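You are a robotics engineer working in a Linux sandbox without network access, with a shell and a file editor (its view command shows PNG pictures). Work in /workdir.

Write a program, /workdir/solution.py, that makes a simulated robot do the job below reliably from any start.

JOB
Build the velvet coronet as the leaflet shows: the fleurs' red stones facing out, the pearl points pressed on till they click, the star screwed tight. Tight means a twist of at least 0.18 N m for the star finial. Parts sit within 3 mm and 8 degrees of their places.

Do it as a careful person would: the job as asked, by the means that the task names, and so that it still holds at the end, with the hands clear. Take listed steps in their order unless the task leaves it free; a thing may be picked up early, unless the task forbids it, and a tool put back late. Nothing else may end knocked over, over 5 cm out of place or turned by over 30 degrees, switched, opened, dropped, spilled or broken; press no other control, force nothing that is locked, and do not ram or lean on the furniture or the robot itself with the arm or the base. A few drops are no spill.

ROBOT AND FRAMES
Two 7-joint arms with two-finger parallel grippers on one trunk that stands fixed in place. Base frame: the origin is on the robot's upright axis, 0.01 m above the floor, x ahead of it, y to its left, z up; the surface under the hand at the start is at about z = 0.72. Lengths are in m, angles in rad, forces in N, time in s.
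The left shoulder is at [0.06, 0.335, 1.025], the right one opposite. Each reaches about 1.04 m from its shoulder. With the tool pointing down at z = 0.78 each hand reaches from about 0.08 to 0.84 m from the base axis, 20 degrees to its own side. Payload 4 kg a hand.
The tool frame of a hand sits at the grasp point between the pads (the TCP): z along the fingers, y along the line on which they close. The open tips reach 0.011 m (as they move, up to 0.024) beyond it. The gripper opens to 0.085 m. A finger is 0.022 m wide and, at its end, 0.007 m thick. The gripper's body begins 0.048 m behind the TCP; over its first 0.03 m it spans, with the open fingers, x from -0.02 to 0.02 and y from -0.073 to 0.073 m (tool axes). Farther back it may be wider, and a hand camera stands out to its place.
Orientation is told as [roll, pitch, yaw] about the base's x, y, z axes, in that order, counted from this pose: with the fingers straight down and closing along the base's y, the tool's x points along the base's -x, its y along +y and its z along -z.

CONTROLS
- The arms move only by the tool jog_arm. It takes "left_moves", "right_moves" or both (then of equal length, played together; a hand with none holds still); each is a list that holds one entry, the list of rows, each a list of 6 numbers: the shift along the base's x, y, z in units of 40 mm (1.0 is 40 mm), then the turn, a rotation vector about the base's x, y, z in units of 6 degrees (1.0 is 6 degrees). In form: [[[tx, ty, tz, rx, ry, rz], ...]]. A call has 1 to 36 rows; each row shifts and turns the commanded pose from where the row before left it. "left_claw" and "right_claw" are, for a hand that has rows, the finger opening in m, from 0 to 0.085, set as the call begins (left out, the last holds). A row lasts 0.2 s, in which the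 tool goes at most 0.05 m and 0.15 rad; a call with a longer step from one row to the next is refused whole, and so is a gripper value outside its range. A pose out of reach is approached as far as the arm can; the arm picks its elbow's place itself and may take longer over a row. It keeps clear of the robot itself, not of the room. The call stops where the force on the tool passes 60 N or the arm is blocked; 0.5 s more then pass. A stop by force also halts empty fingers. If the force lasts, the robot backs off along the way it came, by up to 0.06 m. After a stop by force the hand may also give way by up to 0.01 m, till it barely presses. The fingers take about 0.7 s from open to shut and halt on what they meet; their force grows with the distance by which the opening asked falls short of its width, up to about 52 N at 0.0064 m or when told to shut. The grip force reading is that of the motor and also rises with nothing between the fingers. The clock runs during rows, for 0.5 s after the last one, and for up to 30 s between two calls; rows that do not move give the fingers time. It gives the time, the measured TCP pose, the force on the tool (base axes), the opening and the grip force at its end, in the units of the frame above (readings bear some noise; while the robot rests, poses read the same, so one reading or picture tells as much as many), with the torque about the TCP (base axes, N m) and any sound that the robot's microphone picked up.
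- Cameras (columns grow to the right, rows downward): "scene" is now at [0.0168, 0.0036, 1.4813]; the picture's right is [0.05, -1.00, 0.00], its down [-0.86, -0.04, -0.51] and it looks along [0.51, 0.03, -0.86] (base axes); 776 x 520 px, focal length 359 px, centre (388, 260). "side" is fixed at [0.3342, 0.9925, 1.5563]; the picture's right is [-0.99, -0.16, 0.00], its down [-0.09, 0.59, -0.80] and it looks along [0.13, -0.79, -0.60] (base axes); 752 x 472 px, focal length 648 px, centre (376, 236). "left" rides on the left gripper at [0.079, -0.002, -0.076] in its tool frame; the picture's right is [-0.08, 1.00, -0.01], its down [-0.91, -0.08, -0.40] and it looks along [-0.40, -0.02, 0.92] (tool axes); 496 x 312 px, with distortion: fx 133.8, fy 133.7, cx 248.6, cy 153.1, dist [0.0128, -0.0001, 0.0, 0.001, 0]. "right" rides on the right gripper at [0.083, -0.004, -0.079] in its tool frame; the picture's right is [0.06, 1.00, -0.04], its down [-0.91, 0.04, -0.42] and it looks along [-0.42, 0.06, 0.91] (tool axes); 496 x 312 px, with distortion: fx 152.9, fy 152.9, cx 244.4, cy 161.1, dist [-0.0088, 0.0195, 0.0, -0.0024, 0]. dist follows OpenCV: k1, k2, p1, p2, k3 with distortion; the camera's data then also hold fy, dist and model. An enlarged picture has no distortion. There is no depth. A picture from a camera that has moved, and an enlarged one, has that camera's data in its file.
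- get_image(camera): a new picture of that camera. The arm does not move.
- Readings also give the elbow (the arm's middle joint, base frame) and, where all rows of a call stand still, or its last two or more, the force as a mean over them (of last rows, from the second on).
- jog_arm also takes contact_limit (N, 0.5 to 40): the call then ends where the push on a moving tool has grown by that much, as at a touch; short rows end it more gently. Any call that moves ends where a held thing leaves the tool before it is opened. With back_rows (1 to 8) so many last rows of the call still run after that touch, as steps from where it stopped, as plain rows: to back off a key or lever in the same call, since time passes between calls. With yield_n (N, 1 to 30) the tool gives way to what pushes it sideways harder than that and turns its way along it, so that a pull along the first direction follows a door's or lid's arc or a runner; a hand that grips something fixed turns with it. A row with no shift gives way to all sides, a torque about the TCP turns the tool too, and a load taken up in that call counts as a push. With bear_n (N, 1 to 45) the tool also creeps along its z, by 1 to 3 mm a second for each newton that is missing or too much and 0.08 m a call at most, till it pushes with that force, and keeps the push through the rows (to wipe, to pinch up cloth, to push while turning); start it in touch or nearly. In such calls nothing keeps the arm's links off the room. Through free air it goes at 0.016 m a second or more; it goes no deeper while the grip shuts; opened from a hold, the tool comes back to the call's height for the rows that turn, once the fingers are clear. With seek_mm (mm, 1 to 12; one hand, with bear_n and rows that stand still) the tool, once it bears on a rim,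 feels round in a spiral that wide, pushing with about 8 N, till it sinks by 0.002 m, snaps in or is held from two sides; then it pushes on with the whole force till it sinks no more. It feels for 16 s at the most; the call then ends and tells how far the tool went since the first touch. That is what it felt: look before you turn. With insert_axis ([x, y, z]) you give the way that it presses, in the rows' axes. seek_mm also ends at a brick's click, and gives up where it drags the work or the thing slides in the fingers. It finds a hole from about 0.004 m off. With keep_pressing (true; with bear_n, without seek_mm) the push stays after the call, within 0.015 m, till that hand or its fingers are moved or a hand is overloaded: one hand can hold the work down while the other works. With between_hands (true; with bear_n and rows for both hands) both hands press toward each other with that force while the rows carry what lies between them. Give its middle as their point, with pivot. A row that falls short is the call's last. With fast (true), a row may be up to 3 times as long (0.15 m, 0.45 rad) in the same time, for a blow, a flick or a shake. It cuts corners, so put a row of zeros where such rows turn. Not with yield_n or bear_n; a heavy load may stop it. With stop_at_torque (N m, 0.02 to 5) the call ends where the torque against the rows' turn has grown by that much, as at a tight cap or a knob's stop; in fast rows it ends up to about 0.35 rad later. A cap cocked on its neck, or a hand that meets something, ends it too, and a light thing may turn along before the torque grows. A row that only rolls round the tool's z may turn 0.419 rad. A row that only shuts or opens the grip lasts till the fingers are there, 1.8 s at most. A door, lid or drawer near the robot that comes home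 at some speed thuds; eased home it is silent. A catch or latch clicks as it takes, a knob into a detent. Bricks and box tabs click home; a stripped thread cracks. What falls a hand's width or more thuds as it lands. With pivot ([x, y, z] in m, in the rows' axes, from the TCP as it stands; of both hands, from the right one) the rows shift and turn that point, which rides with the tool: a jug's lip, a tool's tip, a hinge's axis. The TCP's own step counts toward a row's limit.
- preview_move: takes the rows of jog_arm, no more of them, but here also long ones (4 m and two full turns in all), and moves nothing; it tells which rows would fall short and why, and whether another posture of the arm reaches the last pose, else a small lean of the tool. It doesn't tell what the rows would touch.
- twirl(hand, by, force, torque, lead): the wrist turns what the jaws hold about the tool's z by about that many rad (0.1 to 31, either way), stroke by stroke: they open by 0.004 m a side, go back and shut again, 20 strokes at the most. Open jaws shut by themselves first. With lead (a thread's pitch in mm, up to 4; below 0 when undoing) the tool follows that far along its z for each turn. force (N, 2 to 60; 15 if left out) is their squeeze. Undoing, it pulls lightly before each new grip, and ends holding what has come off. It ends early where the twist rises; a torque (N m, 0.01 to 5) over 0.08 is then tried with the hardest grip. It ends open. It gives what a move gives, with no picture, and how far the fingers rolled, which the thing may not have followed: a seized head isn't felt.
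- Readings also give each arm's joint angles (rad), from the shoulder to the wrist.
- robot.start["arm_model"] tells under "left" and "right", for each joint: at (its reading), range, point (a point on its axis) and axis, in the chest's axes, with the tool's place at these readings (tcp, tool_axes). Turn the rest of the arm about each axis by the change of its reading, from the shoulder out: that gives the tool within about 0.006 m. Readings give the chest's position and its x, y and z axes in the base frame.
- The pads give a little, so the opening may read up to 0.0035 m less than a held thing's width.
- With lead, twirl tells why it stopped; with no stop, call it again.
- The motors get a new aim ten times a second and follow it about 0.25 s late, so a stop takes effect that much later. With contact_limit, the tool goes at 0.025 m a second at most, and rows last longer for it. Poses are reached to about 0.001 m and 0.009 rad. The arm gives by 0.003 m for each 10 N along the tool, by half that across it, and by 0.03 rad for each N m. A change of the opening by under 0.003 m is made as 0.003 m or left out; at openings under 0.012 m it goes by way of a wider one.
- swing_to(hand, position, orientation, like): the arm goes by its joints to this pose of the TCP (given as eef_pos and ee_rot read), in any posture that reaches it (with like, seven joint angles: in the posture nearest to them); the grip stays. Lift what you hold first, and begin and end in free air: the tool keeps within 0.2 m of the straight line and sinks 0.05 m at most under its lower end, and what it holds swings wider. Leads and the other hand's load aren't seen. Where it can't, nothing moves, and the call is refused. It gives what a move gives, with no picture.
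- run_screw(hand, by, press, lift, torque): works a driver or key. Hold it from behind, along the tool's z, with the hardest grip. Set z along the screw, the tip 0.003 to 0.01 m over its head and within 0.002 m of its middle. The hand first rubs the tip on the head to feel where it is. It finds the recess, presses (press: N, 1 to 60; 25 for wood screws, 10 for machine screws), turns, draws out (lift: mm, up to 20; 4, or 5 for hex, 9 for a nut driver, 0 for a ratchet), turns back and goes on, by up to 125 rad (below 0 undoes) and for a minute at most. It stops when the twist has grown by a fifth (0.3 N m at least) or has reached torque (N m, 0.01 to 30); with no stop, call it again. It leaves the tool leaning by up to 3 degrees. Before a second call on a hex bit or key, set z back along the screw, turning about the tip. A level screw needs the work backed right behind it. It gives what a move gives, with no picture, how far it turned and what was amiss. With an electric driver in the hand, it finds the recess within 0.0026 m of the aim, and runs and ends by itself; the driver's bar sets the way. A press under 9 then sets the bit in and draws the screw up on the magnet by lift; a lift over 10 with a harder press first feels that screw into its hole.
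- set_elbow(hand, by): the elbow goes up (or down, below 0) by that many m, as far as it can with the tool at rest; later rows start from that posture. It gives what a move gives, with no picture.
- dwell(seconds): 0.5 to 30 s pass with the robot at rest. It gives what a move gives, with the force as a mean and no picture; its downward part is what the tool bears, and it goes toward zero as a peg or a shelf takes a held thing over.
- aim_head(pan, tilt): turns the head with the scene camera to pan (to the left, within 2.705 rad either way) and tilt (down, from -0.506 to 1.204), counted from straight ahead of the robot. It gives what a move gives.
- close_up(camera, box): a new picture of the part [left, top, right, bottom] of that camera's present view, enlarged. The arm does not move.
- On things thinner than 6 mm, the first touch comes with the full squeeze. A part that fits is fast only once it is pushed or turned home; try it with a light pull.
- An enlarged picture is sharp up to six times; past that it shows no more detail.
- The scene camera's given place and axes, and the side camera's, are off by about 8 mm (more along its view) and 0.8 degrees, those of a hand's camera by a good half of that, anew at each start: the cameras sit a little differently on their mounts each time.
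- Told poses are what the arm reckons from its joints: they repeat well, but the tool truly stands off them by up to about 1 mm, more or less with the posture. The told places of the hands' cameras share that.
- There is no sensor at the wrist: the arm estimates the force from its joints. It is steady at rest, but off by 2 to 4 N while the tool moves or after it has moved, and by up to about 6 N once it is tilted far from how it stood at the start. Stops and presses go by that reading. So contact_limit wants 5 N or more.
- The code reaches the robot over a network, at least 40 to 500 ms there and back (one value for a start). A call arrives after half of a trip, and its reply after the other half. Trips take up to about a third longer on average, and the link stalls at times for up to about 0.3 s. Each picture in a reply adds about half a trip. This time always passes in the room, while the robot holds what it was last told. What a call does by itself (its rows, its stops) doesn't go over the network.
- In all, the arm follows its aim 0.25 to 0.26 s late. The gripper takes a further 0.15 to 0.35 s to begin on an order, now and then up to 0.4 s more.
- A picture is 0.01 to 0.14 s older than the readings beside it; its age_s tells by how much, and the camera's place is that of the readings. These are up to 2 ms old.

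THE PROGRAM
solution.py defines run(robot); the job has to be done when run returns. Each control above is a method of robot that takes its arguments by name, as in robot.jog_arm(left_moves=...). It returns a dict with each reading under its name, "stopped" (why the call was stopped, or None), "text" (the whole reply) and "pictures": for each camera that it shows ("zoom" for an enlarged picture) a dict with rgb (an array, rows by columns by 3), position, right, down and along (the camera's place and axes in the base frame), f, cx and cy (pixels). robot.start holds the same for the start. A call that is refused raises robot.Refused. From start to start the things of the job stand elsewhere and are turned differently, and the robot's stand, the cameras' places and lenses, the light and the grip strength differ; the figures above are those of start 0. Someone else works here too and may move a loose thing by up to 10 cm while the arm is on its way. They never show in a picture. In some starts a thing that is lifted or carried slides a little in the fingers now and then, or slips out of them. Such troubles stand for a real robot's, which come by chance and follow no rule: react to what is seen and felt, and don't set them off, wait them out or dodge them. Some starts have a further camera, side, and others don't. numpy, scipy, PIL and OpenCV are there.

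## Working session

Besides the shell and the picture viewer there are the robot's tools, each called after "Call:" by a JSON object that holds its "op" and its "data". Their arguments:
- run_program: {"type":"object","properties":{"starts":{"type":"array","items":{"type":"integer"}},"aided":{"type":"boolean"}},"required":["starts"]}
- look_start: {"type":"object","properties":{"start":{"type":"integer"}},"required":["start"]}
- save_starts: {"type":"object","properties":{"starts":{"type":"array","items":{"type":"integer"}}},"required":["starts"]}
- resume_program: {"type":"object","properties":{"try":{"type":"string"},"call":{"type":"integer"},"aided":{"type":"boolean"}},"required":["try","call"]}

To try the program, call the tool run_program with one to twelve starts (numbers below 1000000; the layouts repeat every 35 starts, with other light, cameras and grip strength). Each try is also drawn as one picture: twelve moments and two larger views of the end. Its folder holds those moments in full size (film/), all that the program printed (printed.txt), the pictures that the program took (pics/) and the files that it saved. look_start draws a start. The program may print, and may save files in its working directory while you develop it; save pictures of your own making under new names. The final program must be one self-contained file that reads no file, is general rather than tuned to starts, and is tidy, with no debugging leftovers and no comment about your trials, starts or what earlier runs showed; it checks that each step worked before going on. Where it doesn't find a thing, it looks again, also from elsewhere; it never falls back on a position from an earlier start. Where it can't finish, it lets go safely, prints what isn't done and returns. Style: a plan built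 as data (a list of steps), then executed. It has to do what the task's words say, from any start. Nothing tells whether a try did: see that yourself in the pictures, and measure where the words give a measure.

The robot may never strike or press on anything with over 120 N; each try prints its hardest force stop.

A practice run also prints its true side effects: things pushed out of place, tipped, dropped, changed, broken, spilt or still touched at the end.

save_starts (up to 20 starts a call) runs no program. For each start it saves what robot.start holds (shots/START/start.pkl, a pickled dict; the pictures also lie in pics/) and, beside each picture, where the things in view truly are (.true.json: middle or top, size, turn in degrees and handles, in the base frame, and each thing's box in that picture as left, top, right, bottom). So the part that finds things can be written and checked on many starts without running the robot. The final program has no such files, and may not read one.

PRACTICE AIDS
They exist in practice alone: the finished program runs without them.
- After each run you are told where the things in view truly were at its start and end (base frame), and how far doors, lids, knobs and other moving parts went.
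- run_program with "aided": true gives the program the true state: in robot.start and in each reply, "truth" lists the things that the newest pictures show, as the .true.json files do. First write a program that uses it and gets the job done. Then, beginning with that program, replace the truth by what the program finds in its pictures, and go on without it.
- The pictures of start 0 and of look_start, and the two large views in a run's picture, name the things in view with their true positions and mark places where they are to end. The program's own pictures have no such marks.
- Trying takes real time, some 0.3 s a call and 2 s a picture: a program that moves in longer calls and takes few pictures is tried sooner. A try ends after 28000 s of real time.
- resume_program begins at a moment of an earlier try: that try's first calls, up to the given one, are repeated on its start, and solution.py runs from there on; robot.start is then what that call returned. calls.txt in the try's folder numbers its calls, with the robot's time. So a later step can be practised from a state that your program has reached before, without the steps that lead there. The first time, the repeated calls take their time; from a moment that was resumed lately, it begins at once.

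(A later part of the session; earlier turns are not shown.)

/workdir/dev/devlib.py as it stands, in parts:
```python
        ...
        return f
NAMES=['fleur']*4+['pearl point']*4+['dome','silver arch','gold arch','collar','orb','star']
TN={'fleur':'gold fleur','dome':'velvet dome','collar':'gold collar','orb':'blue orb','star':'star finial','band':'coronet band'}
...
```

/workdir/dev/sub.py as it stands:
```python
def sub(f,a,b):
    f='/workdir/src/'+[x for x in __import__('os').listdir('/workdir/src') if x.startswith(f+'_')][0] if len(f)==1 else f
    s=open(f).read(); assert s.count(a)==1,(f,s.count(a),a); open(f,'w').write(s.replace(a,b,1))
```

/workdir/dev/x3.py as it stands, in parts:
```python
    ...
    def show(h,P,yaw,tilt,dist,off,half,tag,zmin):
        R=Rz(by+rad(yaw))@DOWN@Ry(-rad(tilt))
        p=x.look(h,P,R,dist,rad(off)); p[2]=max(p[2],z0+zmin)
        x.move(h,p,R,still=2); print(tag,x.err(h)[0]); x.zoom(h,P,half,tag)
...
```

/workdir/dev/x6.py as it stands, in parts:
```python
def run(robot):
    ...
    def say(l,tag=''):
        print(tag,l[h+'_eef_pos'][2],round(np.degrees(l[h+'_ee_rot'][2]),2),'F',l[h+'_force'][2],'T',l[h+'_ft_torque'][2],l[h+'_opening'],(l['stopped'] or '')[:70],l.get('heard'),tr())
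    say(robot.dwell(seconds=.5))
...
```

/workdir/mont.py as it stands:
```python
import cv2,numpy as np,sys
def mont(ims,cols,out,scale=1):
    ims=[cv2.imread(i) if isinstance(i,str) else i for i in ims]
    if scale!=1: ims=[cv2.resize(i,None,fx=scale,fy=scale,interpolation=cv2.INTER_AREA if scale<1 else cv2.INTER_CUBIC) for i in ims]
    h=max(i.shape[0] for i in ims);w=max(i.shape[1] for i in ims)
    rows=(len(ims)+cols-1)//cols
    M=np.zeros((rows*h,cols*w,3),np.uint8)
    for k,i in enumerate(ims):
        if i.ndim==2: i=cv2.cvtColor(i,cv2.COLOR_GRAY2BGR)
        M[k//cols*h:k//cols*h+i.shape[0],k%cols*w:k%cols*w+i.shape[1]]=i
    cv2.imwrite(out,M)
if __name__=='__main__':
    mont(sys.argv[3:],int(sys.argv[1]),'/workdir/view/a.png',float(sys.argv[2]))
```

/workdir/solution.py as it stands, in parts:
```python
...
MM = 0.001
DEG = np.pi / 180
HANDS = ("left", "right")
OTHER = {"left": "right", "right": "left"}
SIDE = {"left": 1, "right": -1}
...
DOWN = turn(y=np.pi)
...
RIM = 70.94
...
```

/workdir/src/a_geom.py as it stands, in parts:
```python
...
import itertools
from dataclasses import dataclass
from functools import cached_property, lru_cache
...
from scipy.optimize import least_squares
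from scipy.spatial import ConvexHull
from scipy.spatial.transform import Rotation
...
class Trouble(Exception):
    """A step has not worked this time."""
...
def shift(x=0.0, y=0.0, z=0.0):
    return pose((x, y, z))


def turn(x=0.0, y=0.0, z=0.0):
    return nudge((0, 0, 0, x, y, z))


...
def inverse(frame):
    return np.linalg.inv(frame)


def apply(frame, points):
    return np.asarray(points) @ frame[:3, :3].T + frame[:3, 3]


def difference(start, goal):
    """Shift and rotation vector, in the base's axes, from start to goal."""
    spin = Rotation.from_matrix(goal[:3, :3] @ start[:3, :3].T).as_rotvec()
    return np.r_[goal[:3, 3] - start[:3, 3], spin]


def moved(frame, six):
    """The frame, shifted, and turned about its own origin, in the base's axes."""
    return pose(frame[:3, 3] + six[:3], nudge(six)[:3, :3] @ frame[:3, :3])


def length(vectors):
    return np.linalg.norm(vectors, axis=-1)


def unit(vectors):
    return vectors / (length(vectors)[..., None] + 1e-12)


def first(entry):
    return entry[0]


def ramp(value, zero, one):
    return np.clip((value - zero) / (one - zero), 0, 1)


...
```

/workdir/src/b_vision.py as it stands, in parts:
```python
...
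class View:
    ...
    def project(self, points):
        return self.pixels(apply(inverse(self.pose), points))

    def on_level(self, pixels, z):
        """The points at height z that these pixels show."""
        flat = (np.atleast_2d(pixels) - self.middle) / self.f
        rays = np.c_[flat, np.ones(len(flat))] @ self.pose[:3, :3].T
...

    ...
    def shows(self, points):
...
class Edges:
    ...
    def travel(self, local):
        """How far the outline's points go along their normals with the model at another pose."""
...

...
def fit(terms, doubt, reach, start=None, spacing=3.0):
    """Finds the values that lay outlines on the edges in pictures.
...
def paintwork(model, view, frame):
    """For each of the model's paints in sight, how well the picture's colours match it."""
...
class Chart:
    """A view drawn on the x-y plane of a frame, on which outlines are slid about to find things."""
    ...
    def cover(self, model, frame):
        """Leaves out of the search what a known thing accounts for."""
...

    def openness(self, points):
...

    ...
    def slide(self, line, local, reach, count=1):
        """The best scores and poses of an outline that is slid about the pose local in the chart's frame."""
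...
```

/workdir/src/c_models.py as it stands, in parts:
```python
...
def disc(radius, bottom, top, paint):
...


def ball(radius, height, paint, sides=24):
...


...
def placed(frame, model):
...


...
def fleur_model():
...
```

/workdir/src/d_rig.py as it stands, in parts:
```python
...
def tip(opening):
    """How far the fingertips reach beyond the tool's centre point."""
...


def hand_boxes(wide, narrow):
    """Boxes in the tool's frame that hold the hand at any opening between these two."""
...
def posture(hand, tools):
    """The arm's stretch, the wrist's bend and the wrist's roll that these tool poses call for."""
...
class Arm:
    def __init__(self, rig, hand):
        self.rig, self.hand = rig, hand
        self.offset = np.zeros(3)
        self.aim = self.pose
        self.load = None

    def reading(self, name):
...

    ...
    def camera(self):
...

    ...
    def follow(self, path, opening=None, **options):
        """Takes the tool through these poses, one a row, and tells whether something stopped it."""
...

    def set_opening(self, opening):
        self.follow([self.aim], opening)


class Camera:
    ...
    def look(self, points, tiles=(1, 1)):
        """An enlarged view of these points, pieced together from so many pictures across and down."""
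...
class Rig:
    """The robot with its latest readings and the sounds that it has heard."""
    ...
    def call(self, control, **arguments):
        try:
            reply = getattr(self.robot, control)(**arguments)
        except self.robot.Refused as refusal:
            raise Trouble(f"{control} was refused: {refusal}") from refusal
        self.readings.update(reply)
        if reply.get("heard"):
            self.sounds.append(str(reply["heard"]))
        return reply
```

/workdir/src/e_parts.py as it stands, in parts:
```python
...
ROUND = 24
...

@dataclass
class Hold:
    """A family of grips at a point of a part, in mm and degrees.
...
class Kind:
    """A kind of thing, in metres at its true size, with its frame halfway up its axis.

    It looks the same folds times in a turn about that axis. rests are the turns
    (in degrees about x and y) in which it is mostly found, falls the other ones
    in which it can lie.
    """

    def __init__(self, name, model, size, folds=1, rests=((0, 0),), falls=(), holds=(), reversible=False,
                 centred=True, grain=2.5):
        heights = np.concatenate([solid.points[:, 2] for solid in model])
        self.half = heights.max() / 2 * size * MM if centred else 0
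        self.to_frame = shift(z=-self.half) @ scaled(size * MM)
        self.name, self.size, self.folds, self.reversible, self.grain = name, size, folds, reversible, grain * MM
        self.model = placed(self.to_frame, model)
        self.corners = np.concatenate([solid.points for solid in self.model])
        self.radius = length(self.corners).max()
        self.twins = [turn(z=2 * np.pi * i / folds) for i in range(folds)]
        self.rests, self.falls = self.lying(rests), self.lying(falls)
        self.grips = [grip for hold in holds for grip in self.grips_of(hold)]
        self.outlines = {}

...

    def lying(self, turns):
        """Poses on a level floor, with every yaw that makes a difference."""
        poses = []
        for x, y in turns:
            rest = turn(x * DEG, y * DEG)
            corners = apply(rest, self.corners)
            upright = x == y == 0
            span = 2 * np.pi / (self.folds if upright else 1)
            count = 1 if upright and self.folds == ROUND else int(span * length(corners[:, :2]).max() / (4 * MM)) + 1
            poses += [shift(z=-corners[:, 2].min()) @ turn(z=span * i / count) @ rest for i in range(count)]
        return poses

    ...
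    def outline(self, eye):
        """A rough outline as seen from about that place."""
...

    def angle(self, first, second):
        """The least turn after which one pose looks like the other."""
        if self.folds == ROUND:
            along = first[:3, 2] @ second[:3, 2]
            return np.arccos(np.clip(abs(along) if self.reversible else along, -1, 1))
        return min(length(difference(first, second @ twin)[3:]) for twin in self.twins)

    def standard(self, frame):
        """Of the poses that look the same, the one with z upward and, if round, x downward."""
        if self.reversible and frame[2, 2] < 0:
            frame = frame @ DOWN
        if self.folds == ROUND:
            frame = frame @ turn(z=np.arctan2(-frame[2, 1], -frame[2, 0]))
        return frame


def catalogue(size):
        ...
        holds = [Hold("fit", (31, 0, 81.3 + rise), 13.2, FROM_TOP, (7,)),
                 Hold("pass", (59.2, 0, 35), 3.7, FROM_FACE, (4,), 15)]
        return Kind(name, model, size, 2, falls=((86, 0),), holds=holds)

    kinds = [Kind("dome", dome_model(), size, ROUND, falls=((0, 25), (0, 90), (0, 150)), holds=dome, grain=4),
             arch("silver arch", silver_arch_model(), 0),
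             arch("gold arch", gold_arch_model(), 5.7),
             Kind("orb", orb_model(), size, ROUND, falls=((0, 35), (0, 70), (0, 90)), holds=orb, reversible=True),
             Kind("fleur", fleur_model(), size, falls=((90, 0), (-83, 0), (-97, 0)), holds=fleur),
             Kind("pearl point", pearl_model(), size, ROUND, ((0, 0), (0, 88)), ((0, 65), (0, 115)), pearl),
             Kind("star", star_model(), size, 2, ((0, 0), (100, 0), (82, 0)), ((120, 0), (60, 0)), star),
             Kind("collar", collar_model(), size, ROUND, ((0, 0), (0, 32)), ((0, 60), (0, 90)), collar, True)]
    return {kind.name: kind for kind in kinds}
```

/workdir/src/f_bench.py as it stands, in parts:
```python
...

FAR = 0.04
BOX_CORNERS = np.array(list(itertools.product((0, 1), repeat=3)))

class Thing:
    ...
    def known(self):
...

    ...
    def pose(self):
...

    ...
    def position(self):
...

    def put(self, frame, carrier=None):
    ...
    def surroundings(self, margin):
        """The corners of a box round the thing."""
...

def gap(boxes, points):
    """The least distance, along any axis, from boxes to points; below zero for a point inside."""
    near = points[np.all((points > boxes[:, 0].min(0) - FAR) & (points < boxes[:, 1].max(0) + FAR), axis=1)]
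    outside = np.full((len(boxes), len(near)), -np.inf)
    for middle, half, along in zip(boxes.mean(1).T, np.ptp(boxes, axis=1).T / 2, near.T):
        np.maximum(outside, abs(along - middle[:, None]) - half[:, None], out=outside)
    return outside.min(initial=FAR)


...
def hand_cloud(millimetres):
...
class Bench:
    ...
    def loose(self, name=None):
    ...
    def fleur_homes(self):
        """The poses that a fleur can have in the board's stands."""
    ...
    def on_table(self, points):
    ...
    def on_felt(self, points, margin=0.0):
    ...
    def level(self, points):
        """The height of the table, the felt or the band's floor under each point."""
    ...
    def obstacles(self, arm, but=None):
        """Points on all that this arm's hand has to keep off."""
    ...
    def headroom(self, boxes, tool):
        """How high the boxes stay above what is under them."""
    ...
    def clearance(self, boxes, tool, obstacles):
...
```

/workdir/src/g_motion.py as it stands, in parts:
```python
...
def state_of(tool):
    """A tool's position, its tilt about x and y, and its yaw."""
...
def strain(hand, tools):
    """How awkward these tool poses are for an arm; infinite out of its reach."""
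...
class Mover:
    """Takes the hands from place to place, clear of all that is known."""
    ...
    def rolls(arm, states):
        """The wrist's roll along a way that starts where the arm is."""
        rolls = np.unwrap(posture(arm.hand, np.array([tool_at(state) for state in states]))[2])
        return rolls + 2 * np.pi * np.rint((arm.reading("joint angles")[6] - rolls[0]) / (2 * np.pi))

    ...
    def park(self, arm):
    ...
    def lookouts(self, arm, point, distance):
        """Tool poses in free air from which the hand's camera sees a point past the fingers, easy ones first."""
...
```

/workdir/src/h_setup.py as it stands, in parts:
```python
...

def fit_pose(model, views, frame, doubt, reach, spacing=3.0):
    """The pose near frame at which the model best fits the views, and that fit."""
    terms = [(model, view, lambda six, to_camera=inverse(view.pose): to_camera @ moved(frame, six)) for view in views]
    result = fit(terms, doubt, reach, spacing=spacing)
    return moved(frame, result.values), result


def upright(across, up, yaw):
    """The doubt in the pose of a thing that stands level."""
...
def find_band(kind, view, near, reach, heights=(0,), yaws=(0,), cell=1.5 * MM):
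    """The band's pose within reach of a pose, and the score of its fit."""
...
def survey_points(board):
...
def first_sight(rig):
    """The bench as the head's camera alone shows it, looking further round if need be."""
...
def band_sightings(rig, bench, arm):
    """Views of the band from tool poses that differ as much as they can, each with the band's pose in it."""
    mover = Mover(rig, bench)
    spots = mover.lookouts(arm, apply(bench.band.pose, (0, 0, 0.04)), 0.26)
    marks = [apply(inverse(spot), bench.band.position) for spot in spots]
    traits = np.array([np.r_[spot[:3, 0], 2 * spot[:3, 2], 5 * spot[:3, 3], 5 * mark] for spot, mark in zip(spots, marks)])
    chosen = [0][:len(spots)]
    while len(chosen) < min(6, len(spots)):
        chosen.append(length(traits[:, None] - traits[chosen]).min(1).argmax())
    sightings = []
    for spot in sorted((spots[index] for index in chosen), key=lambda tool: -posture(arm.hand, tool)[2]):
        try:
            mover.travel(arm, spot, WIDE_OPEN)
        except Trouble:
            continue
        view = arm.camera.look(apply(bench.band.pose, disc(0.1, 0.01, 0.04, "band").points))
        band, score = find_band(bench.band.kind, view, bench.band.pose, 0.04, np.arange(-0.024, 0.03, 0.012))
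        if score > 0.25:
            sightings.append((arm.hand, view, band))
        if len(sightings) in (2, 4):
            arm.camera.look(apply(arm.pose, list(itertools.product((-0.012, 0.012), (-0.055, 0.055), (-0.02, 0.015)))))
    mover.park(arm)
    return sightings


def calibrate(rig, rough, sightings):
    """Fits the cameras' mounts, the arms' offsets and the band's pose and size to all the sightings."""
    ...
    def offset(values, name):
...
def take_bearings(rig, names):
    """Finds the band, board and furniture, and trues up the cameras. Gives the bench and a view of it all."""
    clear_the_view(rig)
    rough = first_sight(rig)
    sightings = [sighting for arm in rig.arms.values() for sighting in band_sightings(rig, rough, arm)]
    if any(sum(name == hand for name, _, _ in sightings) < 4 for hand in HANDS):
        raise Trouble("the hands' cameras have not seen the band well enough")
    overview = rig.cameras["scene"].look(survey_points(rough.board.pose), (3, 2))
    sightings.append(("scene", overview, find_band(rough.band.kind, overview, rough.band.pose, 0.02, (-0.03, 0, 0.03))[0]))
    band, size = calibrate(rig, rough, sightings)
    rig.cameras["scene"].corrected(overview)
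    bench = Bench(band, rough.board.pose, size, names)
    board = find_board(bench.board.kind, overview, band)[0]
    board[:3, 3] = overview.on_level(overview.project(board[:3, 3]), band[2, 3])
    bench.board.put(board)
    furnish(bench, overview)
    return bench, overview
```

```bash
cd /workdir/dev; python3 - <<'EOF'
from sub import sub
# ---- kinds: steady poses, nearest twin
sub('e','''    It looks the same folds times in a turn about that axis. rests are the turns
    (in degrees about x and y) in which it is mostly found, falls the other ones
    in which it can lie.
    """

    def __init__(self, name, model, size, folds=1, rests=((0, 0),), falls=(), holds=(), reversible=False,
                 centred=True, grain=2.5):''','''    It looks the same folds times in a turn about that axis. rests are the turns
    (in degrees about x and y) in which it is mostly found and can be set down,
    falls the other ones in which it can lie or lean.
    """

    def __init__(self, name, model, size, folds=1, rests=((0, 0),), falls=(), holds=(), reversible=False,
                 centred=True, grain=2.5):''')
sub('e','''        self.rests, self.falls = self.lying(rests), self.lying(falls)
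''','''        self.steady = [self.resting(*angles) for angles in rests]
        self.rests, self.falls = self.lying(rests), self.lying(falls)
''')
sub('e','''    def lying(self, turns):''','''    def resting(self, x, y):
        rest = turn(x * DEG, y * DEG)
        return shift(z=-apply(rest, self.corners)[:, 2].min()) @ rest

    def lying(self, turns):''')
sub('e','''            rest = turn(x * DEG, y * DEG)
            corners = apply(rest, self.corners)''','''            rest = self.resting(x, y)
            corners = apply(rest, self.corners)''')
sub('e','[shift(z=-corners[:, 2].min()) @ turn(z=span * i / count) @ rest','[turn(z=span * i / count) @ rest')
s=open('../src/e_parts.py').read()
a=s.index('    def angle('); b=s.index('    def standard(')
s=s[:a]+'''    def nearest(self, frame, like):
        """Of the poses that look the same as frame, the one that is turned most like another."""
        if self.reversible and frame[:3, 2] @ like[:3, 2] < 0:
            frame = frame @ DOWN
        between = frame[:3, :3].T @ like[:3, :3]
        spin = np.arctan2(between[1, 0] - between[0, 1], between[0, 0] + between[1, 1])
        fold = 2 * np.pi / self.folds
        return frame @ turn(z=spin if self.folds == ROUND else fold * np.rint(spin / fold))

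    def error(self, frame, goal):
        """The distance and the angle by which a pose is off a goal."""
        way = difference(frame, self.nearest(goal, frame))
        return length(way[:3]), length(way[3:])

'''+s[b:]
open('../src/e_parts.py','w').write(s)
sub('e','((0, 0), (0, 32)), ((0, 60), (0, 90)), collar, True)','falls=((0, 32), (0, 60)), holds=collar, reversible=True)')
sub('e','((0, 0), (100, 0), (82, 0)), ((120, 0), (60, 0)), star','((0, 0), (100, 0)), ((120, 0), (82, 0), (60, 0)), star')
sub('i','kind.angle(other, frame) > 25','kind.error(other, frame)[1] > 25')
sub('i',', 0, 0.5), kind.standard(frame)',', 0, 0.5), frame')

# ---- setup: cope with the band being moved
s=open('../src/h_setup.py').read()
a=s.index('        band, score = find_band(bench.band.kind, view, bench.band.pose, 0.04'); b=s.index('    mover.park(arm)')
s=s[:a]+'''        band, score = find_band(bench.band.kind, view, bench.band.pose, 0.12, np.arange(-0.024, 0.03, 0.012))
        if score > 0.25:
            sightings.append((arm.hand, view, band))
            bench.band.put(shift(*(band - bench.band.pose)[:2, 3]) @ bench.band.pose)
'''+s[b:]
open('../src/h_setup.py','w').write(s)
sub('h','''    rough = first_sight(rig)
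''','''    rough = first_sight(rig)
    before = rough.band.position
''')
sub('h','''    sightings.append(("scene", overview, find_band(rough.band.kind, overview, rough.band.pose, 0.02, (-0.03, 0, 0.03))[0]))
    band, size = calibrate(rig, rough, sightings)
''','''    band = find_band(rough.band.kind, overview, rough.band.pose, 0.06, (-0.03, 0, 0.03))[0]
    if length(overview.on_level(overview.project(band[:3, 3]), before[2]) - before) > 3 * MM:
        raise Trouble("the band has moved")
    band, size = calibrate(rig, rough, [*sightings, ("scene", overview, band)])
''')
sub('h','''def fit_pose(model, views, frame, doubt, reach, spacing=3.0):
    """The pose near frame at which the model best fits the views, and that fit."""
    terms = [(model, view, lambda six, to_camera=inverse(view.pose): to_camera @ moved(frame, six)) for view in views]
    result = fit(terms, doubt, reach, spacing=spacing)
    return moved(frame, result.values), result
''','''def fit_pose(model, views, frame, doubt, reach, spacing=3.0, axes=np.eye(4)):
    """The pose near frame at which the model best fits the views, and that fit. The doubt is along these axes."""
    def posed(six):
        return moved(frame, along(axes, six))

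    terms = [(model, view, lambda six, to_camera=inverse(view.pose): to_camera @ posed(six)) for view in views]
    result = fit(terms, doubt, reach, spacing=spacing)
    return posed(result.values), result
''')
sub('a','''def length(vectors):''','''def along(axes, six):
    """A shift and a rotation vector along the axes of a pose, in the base's axes."""
    return (np.reshape(six, (2, 3)) @ axes[:3, :3].T).ravel()


def length(vectors):''')
sub('d','''        self.load = None
''','''        self.load, self.grip = None, None
''')
EOF
cat > ../src/i_sight.py <<'EOF'


# ---------------------------------------------------------------- finding the parts

CONVINCING = 0.17
FROM_AFAR = (3 * MM, 3 * MM, MM, 0.03, 0.03, 0.25)
FROM_NEAR = (3 * MM, 3 * MM, 3 * MM, 0.15, 0.15, 0.25)
IN_FINGERS = (3 * MM, 0.5 * MM, 3 * MM, 0.03, 0.2, 0.03)
IN_PLACE = (MM, MM, MM, 0.03, 0.03, 0.03)


class Sight:
    """Keeps the bench's knowledge in step with what the cameras show."""

    def __init__(self, rig, bench):
        self.rig, self.bench = rig, bench
        self.mirages = []

    def screened(self, view, thing=None):
        """The view with all other known things as blinds."""
        view = copy.copy(view)
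        view.blinds = view.blinds + placed(self.bench.board.pose, self.bench.stands.model)
        view.blinds += [solid for other in self.bench.known(thing) for solid in other.solids()]
        return view

    def learn_grounds(self, view):
        bench = self.bench
        pixels = np.array(list(itertools.product(*(np.linspace(4, side - 5, 40) for side in view.size))))
        spots = view.on_level(pixels, bench.board.position[2])
        spots = spots[bench.on_table(spots) & self.screened(view).shows(spots)]
        view.learn_grounds(spots[~bench.on_felt(spots, 6 * MM)], spots[bench.on_felt(spots)],
                           apply(bench.board.pose, bench.board_cloud))
        return view

    def chart(self, view, frame, low, high, cell, sought=None):
        chart = Chart(view, frame, low, high, cell)
        for thing in self.bench.known(sought):
            chart.cover(thing.kind.model, thing.pose)
        return chart

    def settled(self, kind, frame, view):
        """The pose moved along the line of sight till the part rests on what is under it."""
        ray = frame[:3, 3] - view.pose[:3, 3]
        for _ in range(2):
            corners = apply(frame, kind.corners)
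            frame = pose(ray / ray[2] * (self.bench.level(corners) - corners[:, 2]).max()) @ frame
        return frame

    @staticmethod
    def judged(kind, views, guess, doubt, axes=np.eye(4)):
        """How convincingly the views show a part near a guessed pose, and its pose."""
        frame, result = fit_pose(kind.model, views, guess, doubt, doubt[0], 4, axes)
        matches = [match for view in views for match in paintwork(kind.model, view, frame)]
        return result.score * np.mean(matches or 0) * ramp(max(result.shares), 0, 0.4), frame

    def ranked(self, kind, views, guesses, doubt, count=2, axes=np.eye(4)):
        """The merits and poses that fits from these guesses lead to; the best few are jolted and fitted again."""
        found = sorted((self.judged(kind, views, guess, doubt, axes) for guess in guesses), key=first, reverse=True)
        jolts = [along(axes, side * six) for six in np.diag(doubt) for side in (-1, 1)
                 if six[:3].sum() > 2 * MM or six[3:].sum() > 0.1]
        for index in range(min(count, len(found))):
            merit = 0
            while found[index][0] > merit + 0.02:
                merit, frame = found[index]
                found[index] = max([found[index], *(self.judged(kind, views, moved(frame, jolt), doubt, axes)
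                                                    for jolt in jolts)], key=first)
        return sorted(found, key=first, reverse=True)

    def guesses(self, kind, chart, spots, reach, rests, count):
        """The likeliest poses round these spots of a chart, only a few in any one place."""
        starts = [shift(*spot) @ rest for spot in spots for rest in rests]
        found = [entry for start in starts
                 for entry in chart.slide(kind.outline(apply(inverse(start), chart.eye)), start, reach, 2)]
        chosen = []
        for _, frame in sorted(found, key=first, reverse=True):
            rivals = [other for other in chosen if length((other - frame)[:2, 3]) < 0.8 * kind.radius]
            new = len(rivals) < 3 and all(kind.error(other, frame)[1] > 25 * DEG for other in rivals)
            if new and self.bench.on_table(frame[:3, 3]):
                chosen.append(frame)
            if len(chosen) == count:
                break
        return [self.settled(kind, frame, chart.view) for frame in chosen]

    def claim(self, kind, chart, guesses):
        """Gives the best of these poses to the parts of that kind that are still missing."""
        view, missing = self.screened(chart.view), self.bench.missing(kind)
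        for merit, frame in self.ranked(kind, [view], guesses, FROM_AFAR, len(missing) + 2):
            doubted = any(other is kind and length(spot - frame[:3, 3]) < 0.02 for other, spot in self.mirages)
            if missing and merit > CONVINCING and not doubted and chart.openness(apply(frame, kind.cloud)) > 0.55:
                missing.pop().put(self.settled(kind, frame, view))
                chart.cover(kind.model, frame)

    def survey(self, view):
        """Finds the loose parts in a view of the whole bench, the large kinds first."""
        bench = self.bench
        self.learn_grounds(view)
        for part in bench.loose():
            if part.known and self.judged(part.kind, [self.screened(view, part)], part.pose, FROM_AFAR)[0] < CONVINCING:
                part.put(None)
        chart = self.chart(view, bench.board.pose, (-0.56, -0.3), (0.56, 0.38), 0.9 * MM)
        spots = list(itertools.product(np.linspace(-0.36, 0.36, 7), np.linspace(-0.165, 0.195, 4)))
        for kind in bench.kinds.values():
            for rests in (kind.rests, kind.rests + kind.falls):
                if bench.missing(kind):
                    count = 3 * len(bench.missing(kind)) + 9
                    self.claim(kind, chart, self.guesses(kind, chart, spots, 0.062, rests, count) + bench.homes(kind))
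            if bench.homes(kind):
                chart.cover(bench.stands.model, bench.board.pose)

    def inspect(self, part, views):
        """Finds a loose part in close views, or forgets its place if it is not there."""
        kind, span = part.kind, 1.8 * part.kind.radius + 0.03
        ground = shift(*part.position[:2], self.bench.level(part.position))
        charts = [self.chart(view, ground, [-span] * 2, [span] * 2, kind.radius / 35, part) for view in views]
        guesses = [part.pose, part.pose @ turn(z=np.pi)]
        guesses += [guess for chart in charts for guess in self.guesses(kind, chart, [(0, 0)], 0.025,
                                                                        kind.rests + kind.falls, 5)]
        found = [(merit - 3 * length(frame[:3, 3] - part.position), frame)
                 for merit, frame in self.ranked(kind, [self.screened(view, part) for view in views], guesses, FROM_NEAR)
                 if all(length(frame[:3, 3] - other.position) > 9 * MM for other in self.bench.known(part))]
        merit, frame = max(found, key=first, default=(0, None))
        if merit < CONVINCING:
            self.mirages.append((kind, part.position))
        part.put(frame if merit >= CONVINCING else None)

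    def confirm(self, part, views):
        """Refines a loose part's pose with one more view, the last, which must still show it there."""
        views = [self.screened(view, part) for view in views]
        frame = self.judged(part.kind, views, part.pose, FROM_NEAR)[1]
        if self.judged(part.kind, views[-1:], frame, np.multiply(IN_PLACE, 0.5))[0] < 0.7 * CONVINCING:
            raise Trouble(f"the {part.kind.name} is no longer where it was")
        part.put(frame)

    def measure(self, arm):
        """Finds how the load sits in the fingers, and gives the view of it."""
        part, kind = arm.load, arm.load.kind
        view = self.screened(arm.camera.look(part.surroundings(6 * MM)), part)
        plane = pose(part.position, view.pose[:3, :3]) @ DOWN
        chart = Chart(view, plane, [-2 * kind.radius - 0.02] * 2, [2 * kind.radius + 0.02] * 2, kind.radius / 35)
        starts = [inverse(plane) @ moved(part.pose, along(arm.pose, (0, 0, 0, 0, pitch * DEG, 0)))
                  for pitch in range(-40, 41, 10)]
        found = sorted((chart.slide(kind.outline(apply(inverse(start), chart.eye)), start, 0.012)[0]
                        for start in starts), key=first, reverse=True)
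        guesses = [part.pose] + [frame for _, frame in found[:3]]
        merit, frame = self.ranked(kind, [view], guesses, IN_FINGERS, 1, arm.pose)[0]
        usual = self.judged(kind, [view], part.pose, IN_FINGERS, arm.pose)
        if merit < 0.7 * CONVINCING:
            raise Trouble(f"the {kind.name} cannot be made out in the fingers")
        part.put(usual[1] if usual[0] > 0.9 * merit else frame, arm)
        return view

    def follow_band(self, view):
        """Finds the band again, further afield if it is not where it was."""
        band, view = self.bench.band, self.screened(view, self.bench.band)
        frame, result = fit_pose(band.kind.model, [view], band.pose, upright(4 * MM, 1e-5, 0.05), 4 * MM)
        far, score = find_band(band.kind, view, band.pose, 0.11, yaws=np.arange(-15, 16, 5) * DEG)
        if max(score, result.score) < 0.2:
            raise Trouble("the band cannot be made out")
        band.put(far if score > result.score else frame)

    def take_aim(self, arm):
        """Measures the load and the band against each other, with the hand's camera and the head's."""
        part, band = arm.load, self.bench.band
        near = self.measure(arm)
        wide = arm.camera.look(apply(band.pose, disc(0.095, 0.01, 0.04, "band").points))
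        scene = self.rig.cameras["scene"].look(np.r_[band.surroundings(0), part.surroundings(0)])
        self.follow_band(wide)
        tool = arm.pose

        def place(view, thing):
            def local(values):
                frame = (moved(band.pose, values[:6]) if thing is band
                         else pose(values[12:]) @ moved(part.pose, along(tool, values[6:12])))
                return inverse(view.pose) @ (frame if view is scene else pose(-values[12:]) @ frame)
            return thing.kind.model, self.screened(view, thing), local

        doubt = np.r_[upright(2 * MM, 1e-5, 0.02), np.multiply(IN_FINGERS, 0.3), [0.5 * MM] * 3]
        values = fit([place(near, part), place(wide, band), place(scene, part), place(scene, band)], doubt,
                     1.5 * MM).values
        band.put(moved(band.pose, values[:6]))
        part.put(moved(part.pose, along(tool, values[6:12])), arm)
        arm.correct(arm.offset + values[12:])

    def sees_in_place(self, part, views):
        merit, frame = self.judged(part.kind, [self.screened(view, part) for view in views], part.pose, IN_PLACE)
        distance, angle = part.kind.error(frame, part.pose)
        return merit > 0.7 * CONVINCING and distance < 3 * MM and angle < 8 * DEG
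EOF
python3 - <<'EOF'
from sub import sub
sub('f','def fleur_homes(self):\n        """The poses that a fleur can have in the board\'s stands."""','def homes(self, kind):\n        """The poses that a kind of part can have in the board\'s narrow stands."""')
sub('f','self.kinds["fleur"].half','kind.half')
sub('f','for x, y in FLEUR_STANDS for side in (-1, 1)]','for x, y in FLEUR_STANDS for side in (-1, 1) if kind.name == "fleur"]')
sub('f','''    def missing(self, kind):''','''    def known(self, *but):
        return [thing for thing in (self.band, *self.parts) if thing.known and thing not in but]

    def missing(self, kind):''')
sub('f','''        things = [self.band] + [part for part in self.parts if part.known and part not in (but, arm.load)]
        return np.concatenate([apply(thing.pose, thing.kind.cloud) for thing in things]''','''        return np.concatenate([apply(thing.pose, thing.kind.cloud) for thing in self.known(*but)]''')
sub('f','''    def obstacles(self, arm, but=None):
        """Points on all that this arm's hand has to keep off."""''','''    def obstacles(self, *but):
        """Points on all that a hand has to keep off."""''')
sub('g','self.bench.obstacles(arm), other','self.bench.obstacles(arm.load), other')
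sub('d','''    def solids(self):''','''    def correct(self, offset):
        """Takes note of how far the tool truly stands off its readings."""
        self.aim, self.offset = pose(offset - self.offset) @ self.aim, offset

    def solids(self):''')
sub('h','''        arm.aim = pose(offset(result.values, hand) - arm.offset) @ arm.aim
        arm.offset = offset(result.values, hand)
''','''        arm.correct(offset(result.values, hand))
''')
EOF
cat > ../src/j_plan.py <<'EOF'


# ---------------------------------------------------------------- choosing hands and grips

BACK_OFF = 0.04
DETOUR = {"fit": 0, "pass": 3, "shift": 10}


@dataclass
class Reach:
    """A way for an arm to hold a part that is at the pose frame, and how wide the fingers open there."""
    arm: Arm = None
    grip: Grip = None
    frame: np.ndarray = None
    opening: float = 0
    cost: float = np.inf

    def __bool__(self):
        return bool(self.cost < np.inf)

    @property
    def tool(self):
        return self.frame @ self.grip.frame

    def plus(self, cost):
        return replace(self, cost=self.cost + cost)


def crowding(room):
    return np.interp(room / MM, (-1.5, 0, 1, 3, 7), (14, 5, 2, 0.6, 0), left=np.inf)


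def cheapest(bounds, offer):
    """The cheapest of the reaches that offer gives for the indices of an array of lower bounds on their costs."""
    best = Reach()
    for index in np.argsort(bounds, axis=None)[:4000]:
        if bounds.flat[index] >= best.cost - 0.3:
            break
        best = min(best, offer(*np.unravel_index(index, bounds.shape)), key=lambda reach: reach.cost)
    return best


def strains(arm, frames, grips):
    """The arm's strain for each of a part's poses and each grip."""
    return strain(arm.hand, np.array(frames)[:, None] @ np.array([grip.frame for grip in grips]))


class Planner:
    """Weighs the ways of getting one part to a seat, which it enters from a height above."""

    def __init__(self, rig, bench, part, seat, height):
        self.arms, self.bench, self.kind = list(rig.arms.values()), bench, part.kind
        self.seats = np.array([seat @ twin for twin in part.kind.twins])
        self.hovers = shift(z=height) @ self.seats
        self.obstacles = bench.obstacles(part)
        self.fitting = [grip for grip in part.kind.grips if grip.use == "fit"]
        self.seating, self.handing = lru_cache(None)(self.seating), lru_cache(None)(self.handing)

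    def reach(self, arm, grip, frame, more=np.zeros((0, 3))):
        """The reach with the opening that leaves most room; its cost is that of the crowding."""
        tool = frame @ grip.frame
        if self.bench.headroom(hand_boxes(grip.width, grip.width), tool) < -0.3 * MM:
            return Reach()
        points = apply(inverse(tool), np.r_[self.obstacles, more])
        points = points[(abs(points[:, :2]).max(1) < 0.12) & (points[:, 2] < 0.04)]
        offers = []
        for margin in (7 * MM, 4 * MM, 2 * MM):
            boxes = hand_boxes(grip.width + 2 * margin, grip.width)
            boxes[:, 0, 2] -= BACK_OFF
            room = min(gap(boxes, points, 7 * MM), self.bench.headroom(boxes, tool) + 2 * MM, margin)
            offers.append(Reach(arm, grip, frame, grip.width + 2 * margin, crowding(room)))
            if room > 0.6 * margin:
                break
        return min(offers, key=lambda reach: reach.cost)

    def seat_strains(self, arm, grips):
        return np.maximum(strains(arm, self.seats, grips), strains(arm, self.hovers, grips))

    def seating(self, arm, grip):
        """The best way to seat the part with this grip."""
        bounds = self.seat_strains(arm, [grip])[:, 0] + (0 if grip.use == "fit" else np.inf)
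        return cheapest(bounds, lambda twin: self.reach(arm, grip, self.seats[twin]).plus(bounds[twin]))

    def handing(self, arm, grip):
        """The best way for the other hand to take the part, in the air, from this grip."""
        if grip.use != "pass":
            return Reach()
        spots = apply(self.bench.board.pose, list(itertools.product((-0.2, 0.15, 0.22), (-0.07, 0), (0.09, 0.14))))
        facing = turn(z=-np.arctan2(grip.frame[1, 2], grip.frame[0, 2]))
        frames = np.array([pose(spot) @ turn(z=(yaw - 90 * SIDE[arm.hand]) * DEG) @ turn(y=lean * DEG) @ facing
                           for spot in spots for yaw in range(-45, 46, 15) for lean in (25, 35, 45, 55)])
        boxes, hand = hand_boxes(grip.width + 0.016, grip.width), hand_cloud(int(grip.width / MM))
        own = strains(arm, frames, [grip])[:, 0] + 10 * (frames[:, 2, 3] - spots[0, 2])
        for index in np.flatnonzero(own < np.inf):
            own[index] += crowding(self.bench.clearance(boxes, frames[index] @ grip.frame, self.obstacles) - 0.015)
        later = self.seat_strains(arm.other, self.fitting).min(0)
        meeting = 0.5 * (own[:, None] + strains(arm.other, frames, self.fitting)) - 1
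        meeting += [taking.cost for taking in self.fitting]

        def offer(frame, taking):
            reach = self.reach(arm.other, self.fitting[taking], frames[frame], apply(frames[frame] @ grip.frame, hand))
            return reach and reach.plus(meeting[frame, taking] + self.seating(arm.other, reach.grip).cost)

        few = meeting <= np.sort(meeting, axis=0)[5]
        return cheapest(np.where(few, meeting + later, np.inf), offer)

    def picking_bounds(self, frames, grips):
        """The cost of picking before crowding, and the least that can follow: by arm, pose and grip."""
        own = np.array([strains(arm, frames, grips) for arm in self.arms]) + [grip.cost for grip in grips]
        seating = np.array([self.seat_strains(arm, grips).min(0, keepdims=True) for arm in self.arms])
        detours = np.array([DETOUR[grip.use] for grip in grips])
        return own, np.where(detours, detours, np.minimum(seating, DETOUR["shift"]))

    def picking(self, frame, grips=None):
        """The best way to pick the part up from this pose, counting all that must follow."""
        grips = grips or self.kind.grips
        own, later = self.picking_bounds([frame], grips)

        def offer(*index):
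            arm, grip = self.arms[index[0]], grips[index[2]]
            reach = self.reach(arm, grip, frame)
            return reach and reach.plus(own[index] + min(
                self.seating(arm, grip).cost, DETOUR["pass"] + self.handing(arm, grip).cost, DETOUR["shift"]))

        return cheapest(own + later, offer)

    def free_spots(self):
        """Places on the felt with room round them, the roomiest first."""
        grid = itertools.product(np.arange(-0.27, 0.271, 0.01), np.arange(-0.1, 0.101, 0.01), (0,))
        spots = apply(self.bench.board.pose, list(grid))
        room = cKDTree(self.obstacles[:, :2]).query(spots[:, :2])[0]
        chosen = []
        while not chosen or room.max() > self.kind.radius + 6 * MM:
            chosen.append(spots[room.argmax()])
            room[length(spots - chosen[-1]) < 0.05] = 0
        return chosen

    def laying(self, arm, grip):
        """The best way to set the part down from this grip, so that it is easy to take afresh."""
        frames = [pose(spot) @ turn(z=yaw * DEG) @ rest @ twin for spot in self.free_spots() for yaw in range(0, 360, 45)
                  for rest in self.kind.steady for twin in self.kind.twins[:1 if self.kind.folds == ROUND else 2]]
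        own = strains(arm, frames, [grip])[:, 0]
        useful = [other for other in self.kind.grips if other.use != "shift"]
        bounds = own + np.add(*self.picking_bounds(frames, useful)).min((0, 2))

        def offer(index):
            reach = self.reach(arm, grip, shift(z=MM) @ frames[index])
            return reach and reach.plus(own[index] + min(self.picking(frames[index], useful).cost, 30))

        return cheapest(np.minimum(bounds + 2, own + 30), offer)
EOF
python3 - <<'EOF'
from sub import sub
sub('a','from dataclasses import dataclass','from dataclasses import dataclass, replace')
sub('a','import ConvexHull','import ConvexHull, cKDTree')
sub('e','''@dataclass
class Grip:''','''@dataclass(eq=False)
class Grip:''')
sub('f','''def gap(boxes, points):''','''def gap(boxes, points, far=0.04):''')
s=open('../src/f_bench.py').read().replace('FAR = 0.04\n','').replace('FAR','far'); open('../src/f_bench.py','w').write(s)
sub('e','''Kind("fleur", fleur_model(), size, falls=((90, 0), (-83, 0), (-97, 0)), holds=fleur)''','''Kind("fleur", fleur_model(), size, 1, ((0, 0), (90, 0)), ((-83, 0), (-97, 0)), fleur)''')
EOF
cat > ../src/k_work.py <<'EOF'


# ---------------------------------------------------------------- handling the parts

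HOVER = 0.015
TOUCH = 10.0
DOWNWARD = [0, 0, -1]


@dataclass
class Step:
    """A part, its seat on the band (angle in degrees, the rest in mm), and what makes it fast there.

    level is the height of the seated part's foot, entry that at which it meets the band.
    """
    name: str
    angle: float
    radius: float
    level: float
    entry: float
    yaw: float = 0
    fasten: str = ""

    def __str__(self):
        return f"the {self.name}" + (f" at {self.angle} degrees" if self.radius else "")


class Fitter:
    """Carries out the steps."""

    def __init__(self, rig, bench):
        self.rig, self.bench = rig, bench
        self.sight, self.mover = Sight(rig, bench), Mover(rig, bench)

    def seat(self, step):
        mm, half = self.bench.mm, self.bench.kinds[step.name].half
        return (self.bench.band.pose @ turn(z=step.angle * DEG) @ shift(step.radius * mm, 0, step.level * mm + half)
                @ turn(z=step.yaw * DEG))

    def drop(self, step):
        return (step.entry - step.level) * self.bench.mm

    def planner(self, step, part):
        return Planner(self.rig, self.bench, part, self.seat(step), self.drop(step) + HOVER)

    def holder(self):
        """The arm that holds a part, if any. A part that has left the fingers is lost from sight."""
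        for arm in self.rig.arms.values():
            if arm.load and arm.opening < 1.5 * MM:
                arm.load.put(None)
                arm.load = None
        return next((arm for arm in self.rig.arms.values() if arm.load), None)

    def check_hold(self, arm):
        if self.holder() is not arm:
            raise Trouble("the part has slipped out of the fingers")

    def look_round(self):
        for arm in self.rig.arms.values():
            self.mover.park(arm)
        view = self.rig.cameras["scene"].look(survey_points(self.bench.board.pose), (3, 2))
        self.sight.follow_band(view)
        self.sight.survey(view)

    def close_views(self, arm, point, radius):
        """Two views of what is round a point, from different sides."""
        self.mover.park(arm.other)
        spots = next(filter(None, (self.mover.lookouts(arm, point, 0.12 + radius + more) for more in (0, 0.04, 0.1))), [])
        if not spots:
            raise Trouble(f"the {arm.hand} hand cannot get a view there")
        rays = unit(np.array([apply(spot, arm.camera.mount[:3, 3]) for spot in spots]) - point)
        costs = strain(arm.hand, np.array(spots))
        rolls = posture(arm.hand, np.array(spots))[2]
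        one = np.argmin(costs + 0.2 * abs(rolls - arm.reading("joint angles")[6]))
        two = np.argmin(costs + 0.2 * abs(rolls - rolls[one]) - 5 * np.minimum(length(rays - rays[one]), 0.8))
        views = []
        for index in (one, two):
            self.mover.travel(arm, spots[index])
            around = point + ball(radius, 0, "space", 8).points
            views.append(self.sight.learn_grounds(arm.camera.look(around)))
        return views

    def choose(self, step):
        """The loose part that is easiest to take for a step, and an arm that can look at it."""
        if self.bench.missing(self.bench.kinds[step.name]):
            self.look_round()
        offers = [(self.planner(step, part).picking(part.kind.standard(part.pose)), part)
                  for part in self.bench.loose(step.name) if part.known]
        if not offers:
            raise Trouble(f"no {step.name} is to be seen")
        reach, part = min(offers, key=lambda offer: offer[0].cost)
        return part, reach.arm or self.rig.arms["left" if part.position[1] > 0 else "right"]

    def examine(self, part, arm):
        """Looks closely at a part and at those round it."""
        views = self.close_views(arm, part.position, part.kind.radius + 0.035)
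        neighbours = [other for other in self.bench.loose() if other.known and other is not part
                      and length(other.position - part.position) < 0.05]
        for thing in (part, *neighbours):
            self.sight.inspect(thing, views)
        if not part.known:
            raise Trouble(f"the {part.kind.name} is not where it seemed to be")
        return views

    def shut(self, arm, grip):
        """Shuts the fingers, and tells whether they have met something as wide as the grip."""
        arm.follow([arm.aim] * 3, 0)
        return max(grip.width - 5 * MM, 1.5 * MM) < arm.opening < grip.width + 3 * MM

    def withdraw(self, arm, opening):
        arm.follow([arm.aim] * 3, opening)
        arm.slide(arm.aim @ shift(z=-BACK_OFF))

    def close_in(self, reach):
        """Takes the open hand from just behind a grip to it, and shuts it."""
        arm = reach.arm
        arm.slide(reach.tool @ shift(z=-0.02))
        arm.slide(reach.tool, 4 * MM, contact_limit=TOUCH)
        if length((arm.pose - reach.tool)[:3, 3]) > 2.5 * MM or not self.shut(arm, reach.grip):
            self.withdraw(arm, reach.opening)
            raise Trouble("the fingers have not got hold of the part")

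    def pick(self, step):
        part, looker = self.choose(step)
        views = self.examine(part, looker)
        part.put(part.kind.standard(part.pose))
        reach = self.planner(step, part).picking(part.pose)
        if not reach:
            raise Trouble(f"there is no room to grip the {step.name}")
        arm = reach.arm
        self.mover.park(arm.other)
        self.mover.travel(arm, reach.tool @ shift(z=-BACK_OFF), reach.opening)
        self.sight.confirm(part, [*views, self.sight.learn_grounds(arm.camera.look(part.surroundings(8 * MM)))])
        self.close_in(replace(reach, frame=part.pose))
        arm.take(part, reach.grip)
        arm.slide(shift(z=0.03) @ arm.aim, 8 * MM)
        self.check_hold(arm)

    def hand_over(self, reach):
        taker, giver = reach.arm, reach.arm.other
        part = giver.load
        self.mover.travel(giver, reach.frame @ inverse(part.local))
        self.mover.travel(taker, reach.tool @ shift(z=-BACK_OFF), reach.opening)
        self.check_hold(giver)
        view = self.sight.measure(giver)
        self.sight.confirm(part, [view, taker.camera.look(part.surroundings(8 * MM))])
        part.put(part.pose, giver)
        self.close_in(replace(reach, frame=part.pose))
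        taker.take(part, reach.grip)
        giver.load = None
        self.withdraw(giver, giver.grip.width + 0.016)
        self.mover.park(giver)
        self.check_hold(taker)

    def lay_down(self, reach):
        arm, part = reach.arm, reach.arm.load
        self.mover.travel(arm, shift(z=0.02) @ reach.tool)
        self.check_hold(arm)
        arm.slide(shift(z=-1.3 * MM) @ reach.tool, 3 * MM, contact_limit=TOUCH)
        part.put(part.pose)
        arm.load = None
        self.withdraw(arm, reach.opening)

    def bring(self, step):
        """Gets a part over its seat, in a grip that can put it there."""
        for _ in range(12):
            arm = self.holder()
            if not arm:
                self.pick(step)
                continue
            planner, grip = self.planner(step, arm.load), replace(arm.grip, frame=inverse(arm.load.local))
            if reach := planner.seating(arm, grip):
                self.mover.park(arm.other)
                self.mover.travel(arm, shift(z=self.drop(step) + HOVER) @ reach.tool)
                self.check_hold(arm)
                self.sight.take_aim(arm)
                seat = arm.load.kind.nearest(self.seat(step), arm.load.pose)
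                aimed = replace(reach, grip=replace(grip, frame=inverse(arm.load.local)), frame=seat)
                change = difference(reach.tool, aimed.tool)
                if length(change[:3]) < 4 * MM and length(change[3:]) < 5 * DEG:
                    return aimed
            elif reach := planner.handing(arm, grip):
                self.hand_over(reach)
            elif reach := planner.laying(arm, grip):
                self.lay_down(reach)
            else:
                break
        raise Trouble(f"the {step.name} cannot be brought over its place")

    def insert(self, step, reach):
        """Lowers the part into its seat, and draws it out again if it sticks on the way."""
        arm, above = reach.arm, shift(z=self.drop(step) + 3 * MM) @ reach.tool
        arm.slide(above, 6 * MM)
        arm.slide(shift(z=-MM) @ reach.tool, 3 * MM, contact_limit=TOUCH)
        self.check_hold(arm)
        if (arm.pose - reach.tool)[2, 3] > 2.2 * MM:
            arm.slide(shift(z=HOVER) @ above, 6 * MM)
            raise Trouble(f"{step} has not gone in")

    def press(self, arm):
        """Presses the load down, harder each time, till it has clicked."""
        for force in (15, 25, 35, 45):
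            if self.rig.has_heard("snap"):
                break
            arm.follow([arm.aim] * 8, bear_n=force, insert_axis=DOWNWARD)
        if not self.rig.has_heard("snap"):
            raise Trouble("the pearl point has not clicked")

    def twist(self, arm, angle, **options):
        """Turns the tool clockwise about the post, and tells whether something stopped it."""
        post, count = pose(self.bench.band.position), int(abs(angle) / 0.14) + 1
        return arm.follow([post @ turn(z=-angle * (i + 1) / count) @ inverse(post) @ arm.aim for i in range(count)],
                          **options)

    def screw(self, arm):
        """Screws the load down by half turns, bearing on it so that the band stays put, till it is tight."""
        part = arm.load
        for stroke in range(18):
            room = 2.85 - SIDE[arm.hand] * arm.reading("joint angles")[6]
            self.twist(arm, np.clip(room, 0.1, np.pi), bear_n=18 if stroke else 6, stop_at_torque=0.35)
            if arm.reading("ft_torque")[2] > 0.25:
                for _ in range(4):
                    self.twist(arm, 10 * DEG, bear_n=20)
                    if arm.reading("ft_torque")[2] > 0.5:
                        return
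            star = pose((*self.bench.band.position[:2], part.position[2])) @ turn(z=state_of(part.pose @ DOWN)[5])
            tool = part.kind.nearest(star @ DOWN, arm.pose) @ shift(z=part.kind.half - 18 * self.bench.mm - tip(arm.grip.width) - 8*MM + 8*MM)
            arm.follow([arm.aim] * 3, 0.05)
            self.twist(arm, -np.pi)
            self.shut(arm, arm.grip)
        raise Trouble("the star does not get tight")

    def mount(self, step):
        reach = self.bring(step)
        arm, part = reach.arm, reach.arm.load
        self.rig.sounds.clear()
        self.insert(step, reach)
        if step.fasten:
            getattr(self, step.fasten)(arm)
        part.put(reach.frame, self.bench.band)
        arm.load = None
        self.withdraw(arm, reach.opening)
        self.sight.sees_in_place(part, [arm.camera.look(part.surroundings(8 * MM))])


# ---------------------------------------------------------------- the plan

PLAN = [
    *(Step("fleur", angle, RIM, level=25.3, entry=40.4, yaw=-90) for angle in (0, 90, 180, 270)),
    *(Step("pearl point", angle, RIM, level=42.3, entry=49.8, fasten="press") for angle in (45, 135, 225, 315)),
    Step("dome", 0, 0, level=19.2, entry=148.1),
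    Step("silver arch", 0, 0, level=19.2, entry=78),
    Step("gold arch", 90, 0, level=19.2, entry=78),
    Step("collar", 0, 0, level=104.3, entry=148.1),
    Step("orb", 0, 0, level=113.9, entry=148.1),
    Step("star", 0, 0, level=144.4, entry=148.1, fasten="screw"),
]


def persist(action, tries):
    """Does something again till it works."""
    for _ in range(tries - 1):
        try:
            return action()
        except Trouble:
            continue
    return action()


def run(robot):
    rig = Rig(robot)
    bench, overview = persist(lambda: take_bearings(rig, [step.name for step in PLAN]), 4)
    fitter = Fitter(rig, bench)
    fitter.sight.survey(overview)
    for step in PLAN:
        try:
            persist(lambda: fitter.mount(step), 4)
        except Trouble as trouble:
            print(f"Not done: {step} ({trouble})")
            break
    for arm in rig.arms.values():
        fitter.mover.park(arm)
EOF
python3 - <<'EOF'
from sub import sub
sub('d','''    def set_opening(self, opening):
        self.follow([self.aim], opening)
''','''    def take(self, part, grip):
        part.put(part.pose, self)
        self.load, self.grip = part, grip
''')
sub('d','''            self.sounds.append(str(reply["heard"]))
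        return reply
''','''            self.sounds.append(str(reply["heard"]))
        return reply

    def has_heard(self, sound):
        return any(sound in heard for heard in self.sounds)
''')
s=open('../src/k_work.py').read()
a=s.index('            star = pose((*self'); b=s.index('            arm.follow([arm.aim] * 3, 0.05)')
open('../src/k_work.py','w').write(s[:a]+s[b:])
EOF
cat > p1.py <<'EOF'
from devlib import *
class FA:
    def __init__(s,h,rig): s.hand=h; s.rig=rig
    other=property(lambda s:s.rig.arms[OTHER[s.hand]])
class FR: pass
rig=FR(); rig.arms={h:FA(h,rig) for h in HANDS}
def tilt(T): return int(round(np.degrees(np.arccos(np.clip(-T[2,2],-1,1)))))
for s in map(int,sys.argv[1:]):
    b,v,T=overview(s); F=Fitter(rig,b); c=f'../cache/p{s}.pkl'
    if not os.path.exists(c): F.sight.survey(v); pickle.dump([p.local for p in b.parts],open(c,'wb'))
    for p,l in zip(b.parts,pickle.load(open(c,'rb'))): p.local=l
    out='%d:'%s; t0=time.time()
    for st in PLAN:
        t=time.time()
        o=[(F.planner(st,p).picking(p.kind.standard(p.pose)),p) for p in b.loose(st.name) if p.known]
        if not o: out+=' MISS'; continue
        r,p=min(o,key=lambda e:e[0].cost)
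        out+=' %s:'%st.name[:2]+('%s%s%d/%.1f'%(r.arm.hand[0].upper(),r.grip.use[0],tilt(r.tool),r.cost) if r else 'NONE')
        if r and r.cost>10: l=F.planner(st,p).laying(r.arm,r.grip); out+='>%.1f'%l.cost
        if time.time()-t>8: out+='(%ds)'%(time.time()-t)
        p.put(F.seat(st),b.band)
    print(out,'%ds'%(time.time()-t0),flush=True)
EOF
export OMP_NUM_THREADS=1; timeout 550 python3 p1.py 0 1 2 >/tmp/a 2>&1 & timeout 550 python3 p1.py 6 8 12 >/tmp/b 2>&1; wait; cat /tmp/a /tmp/b
```

```text
(no output)
```

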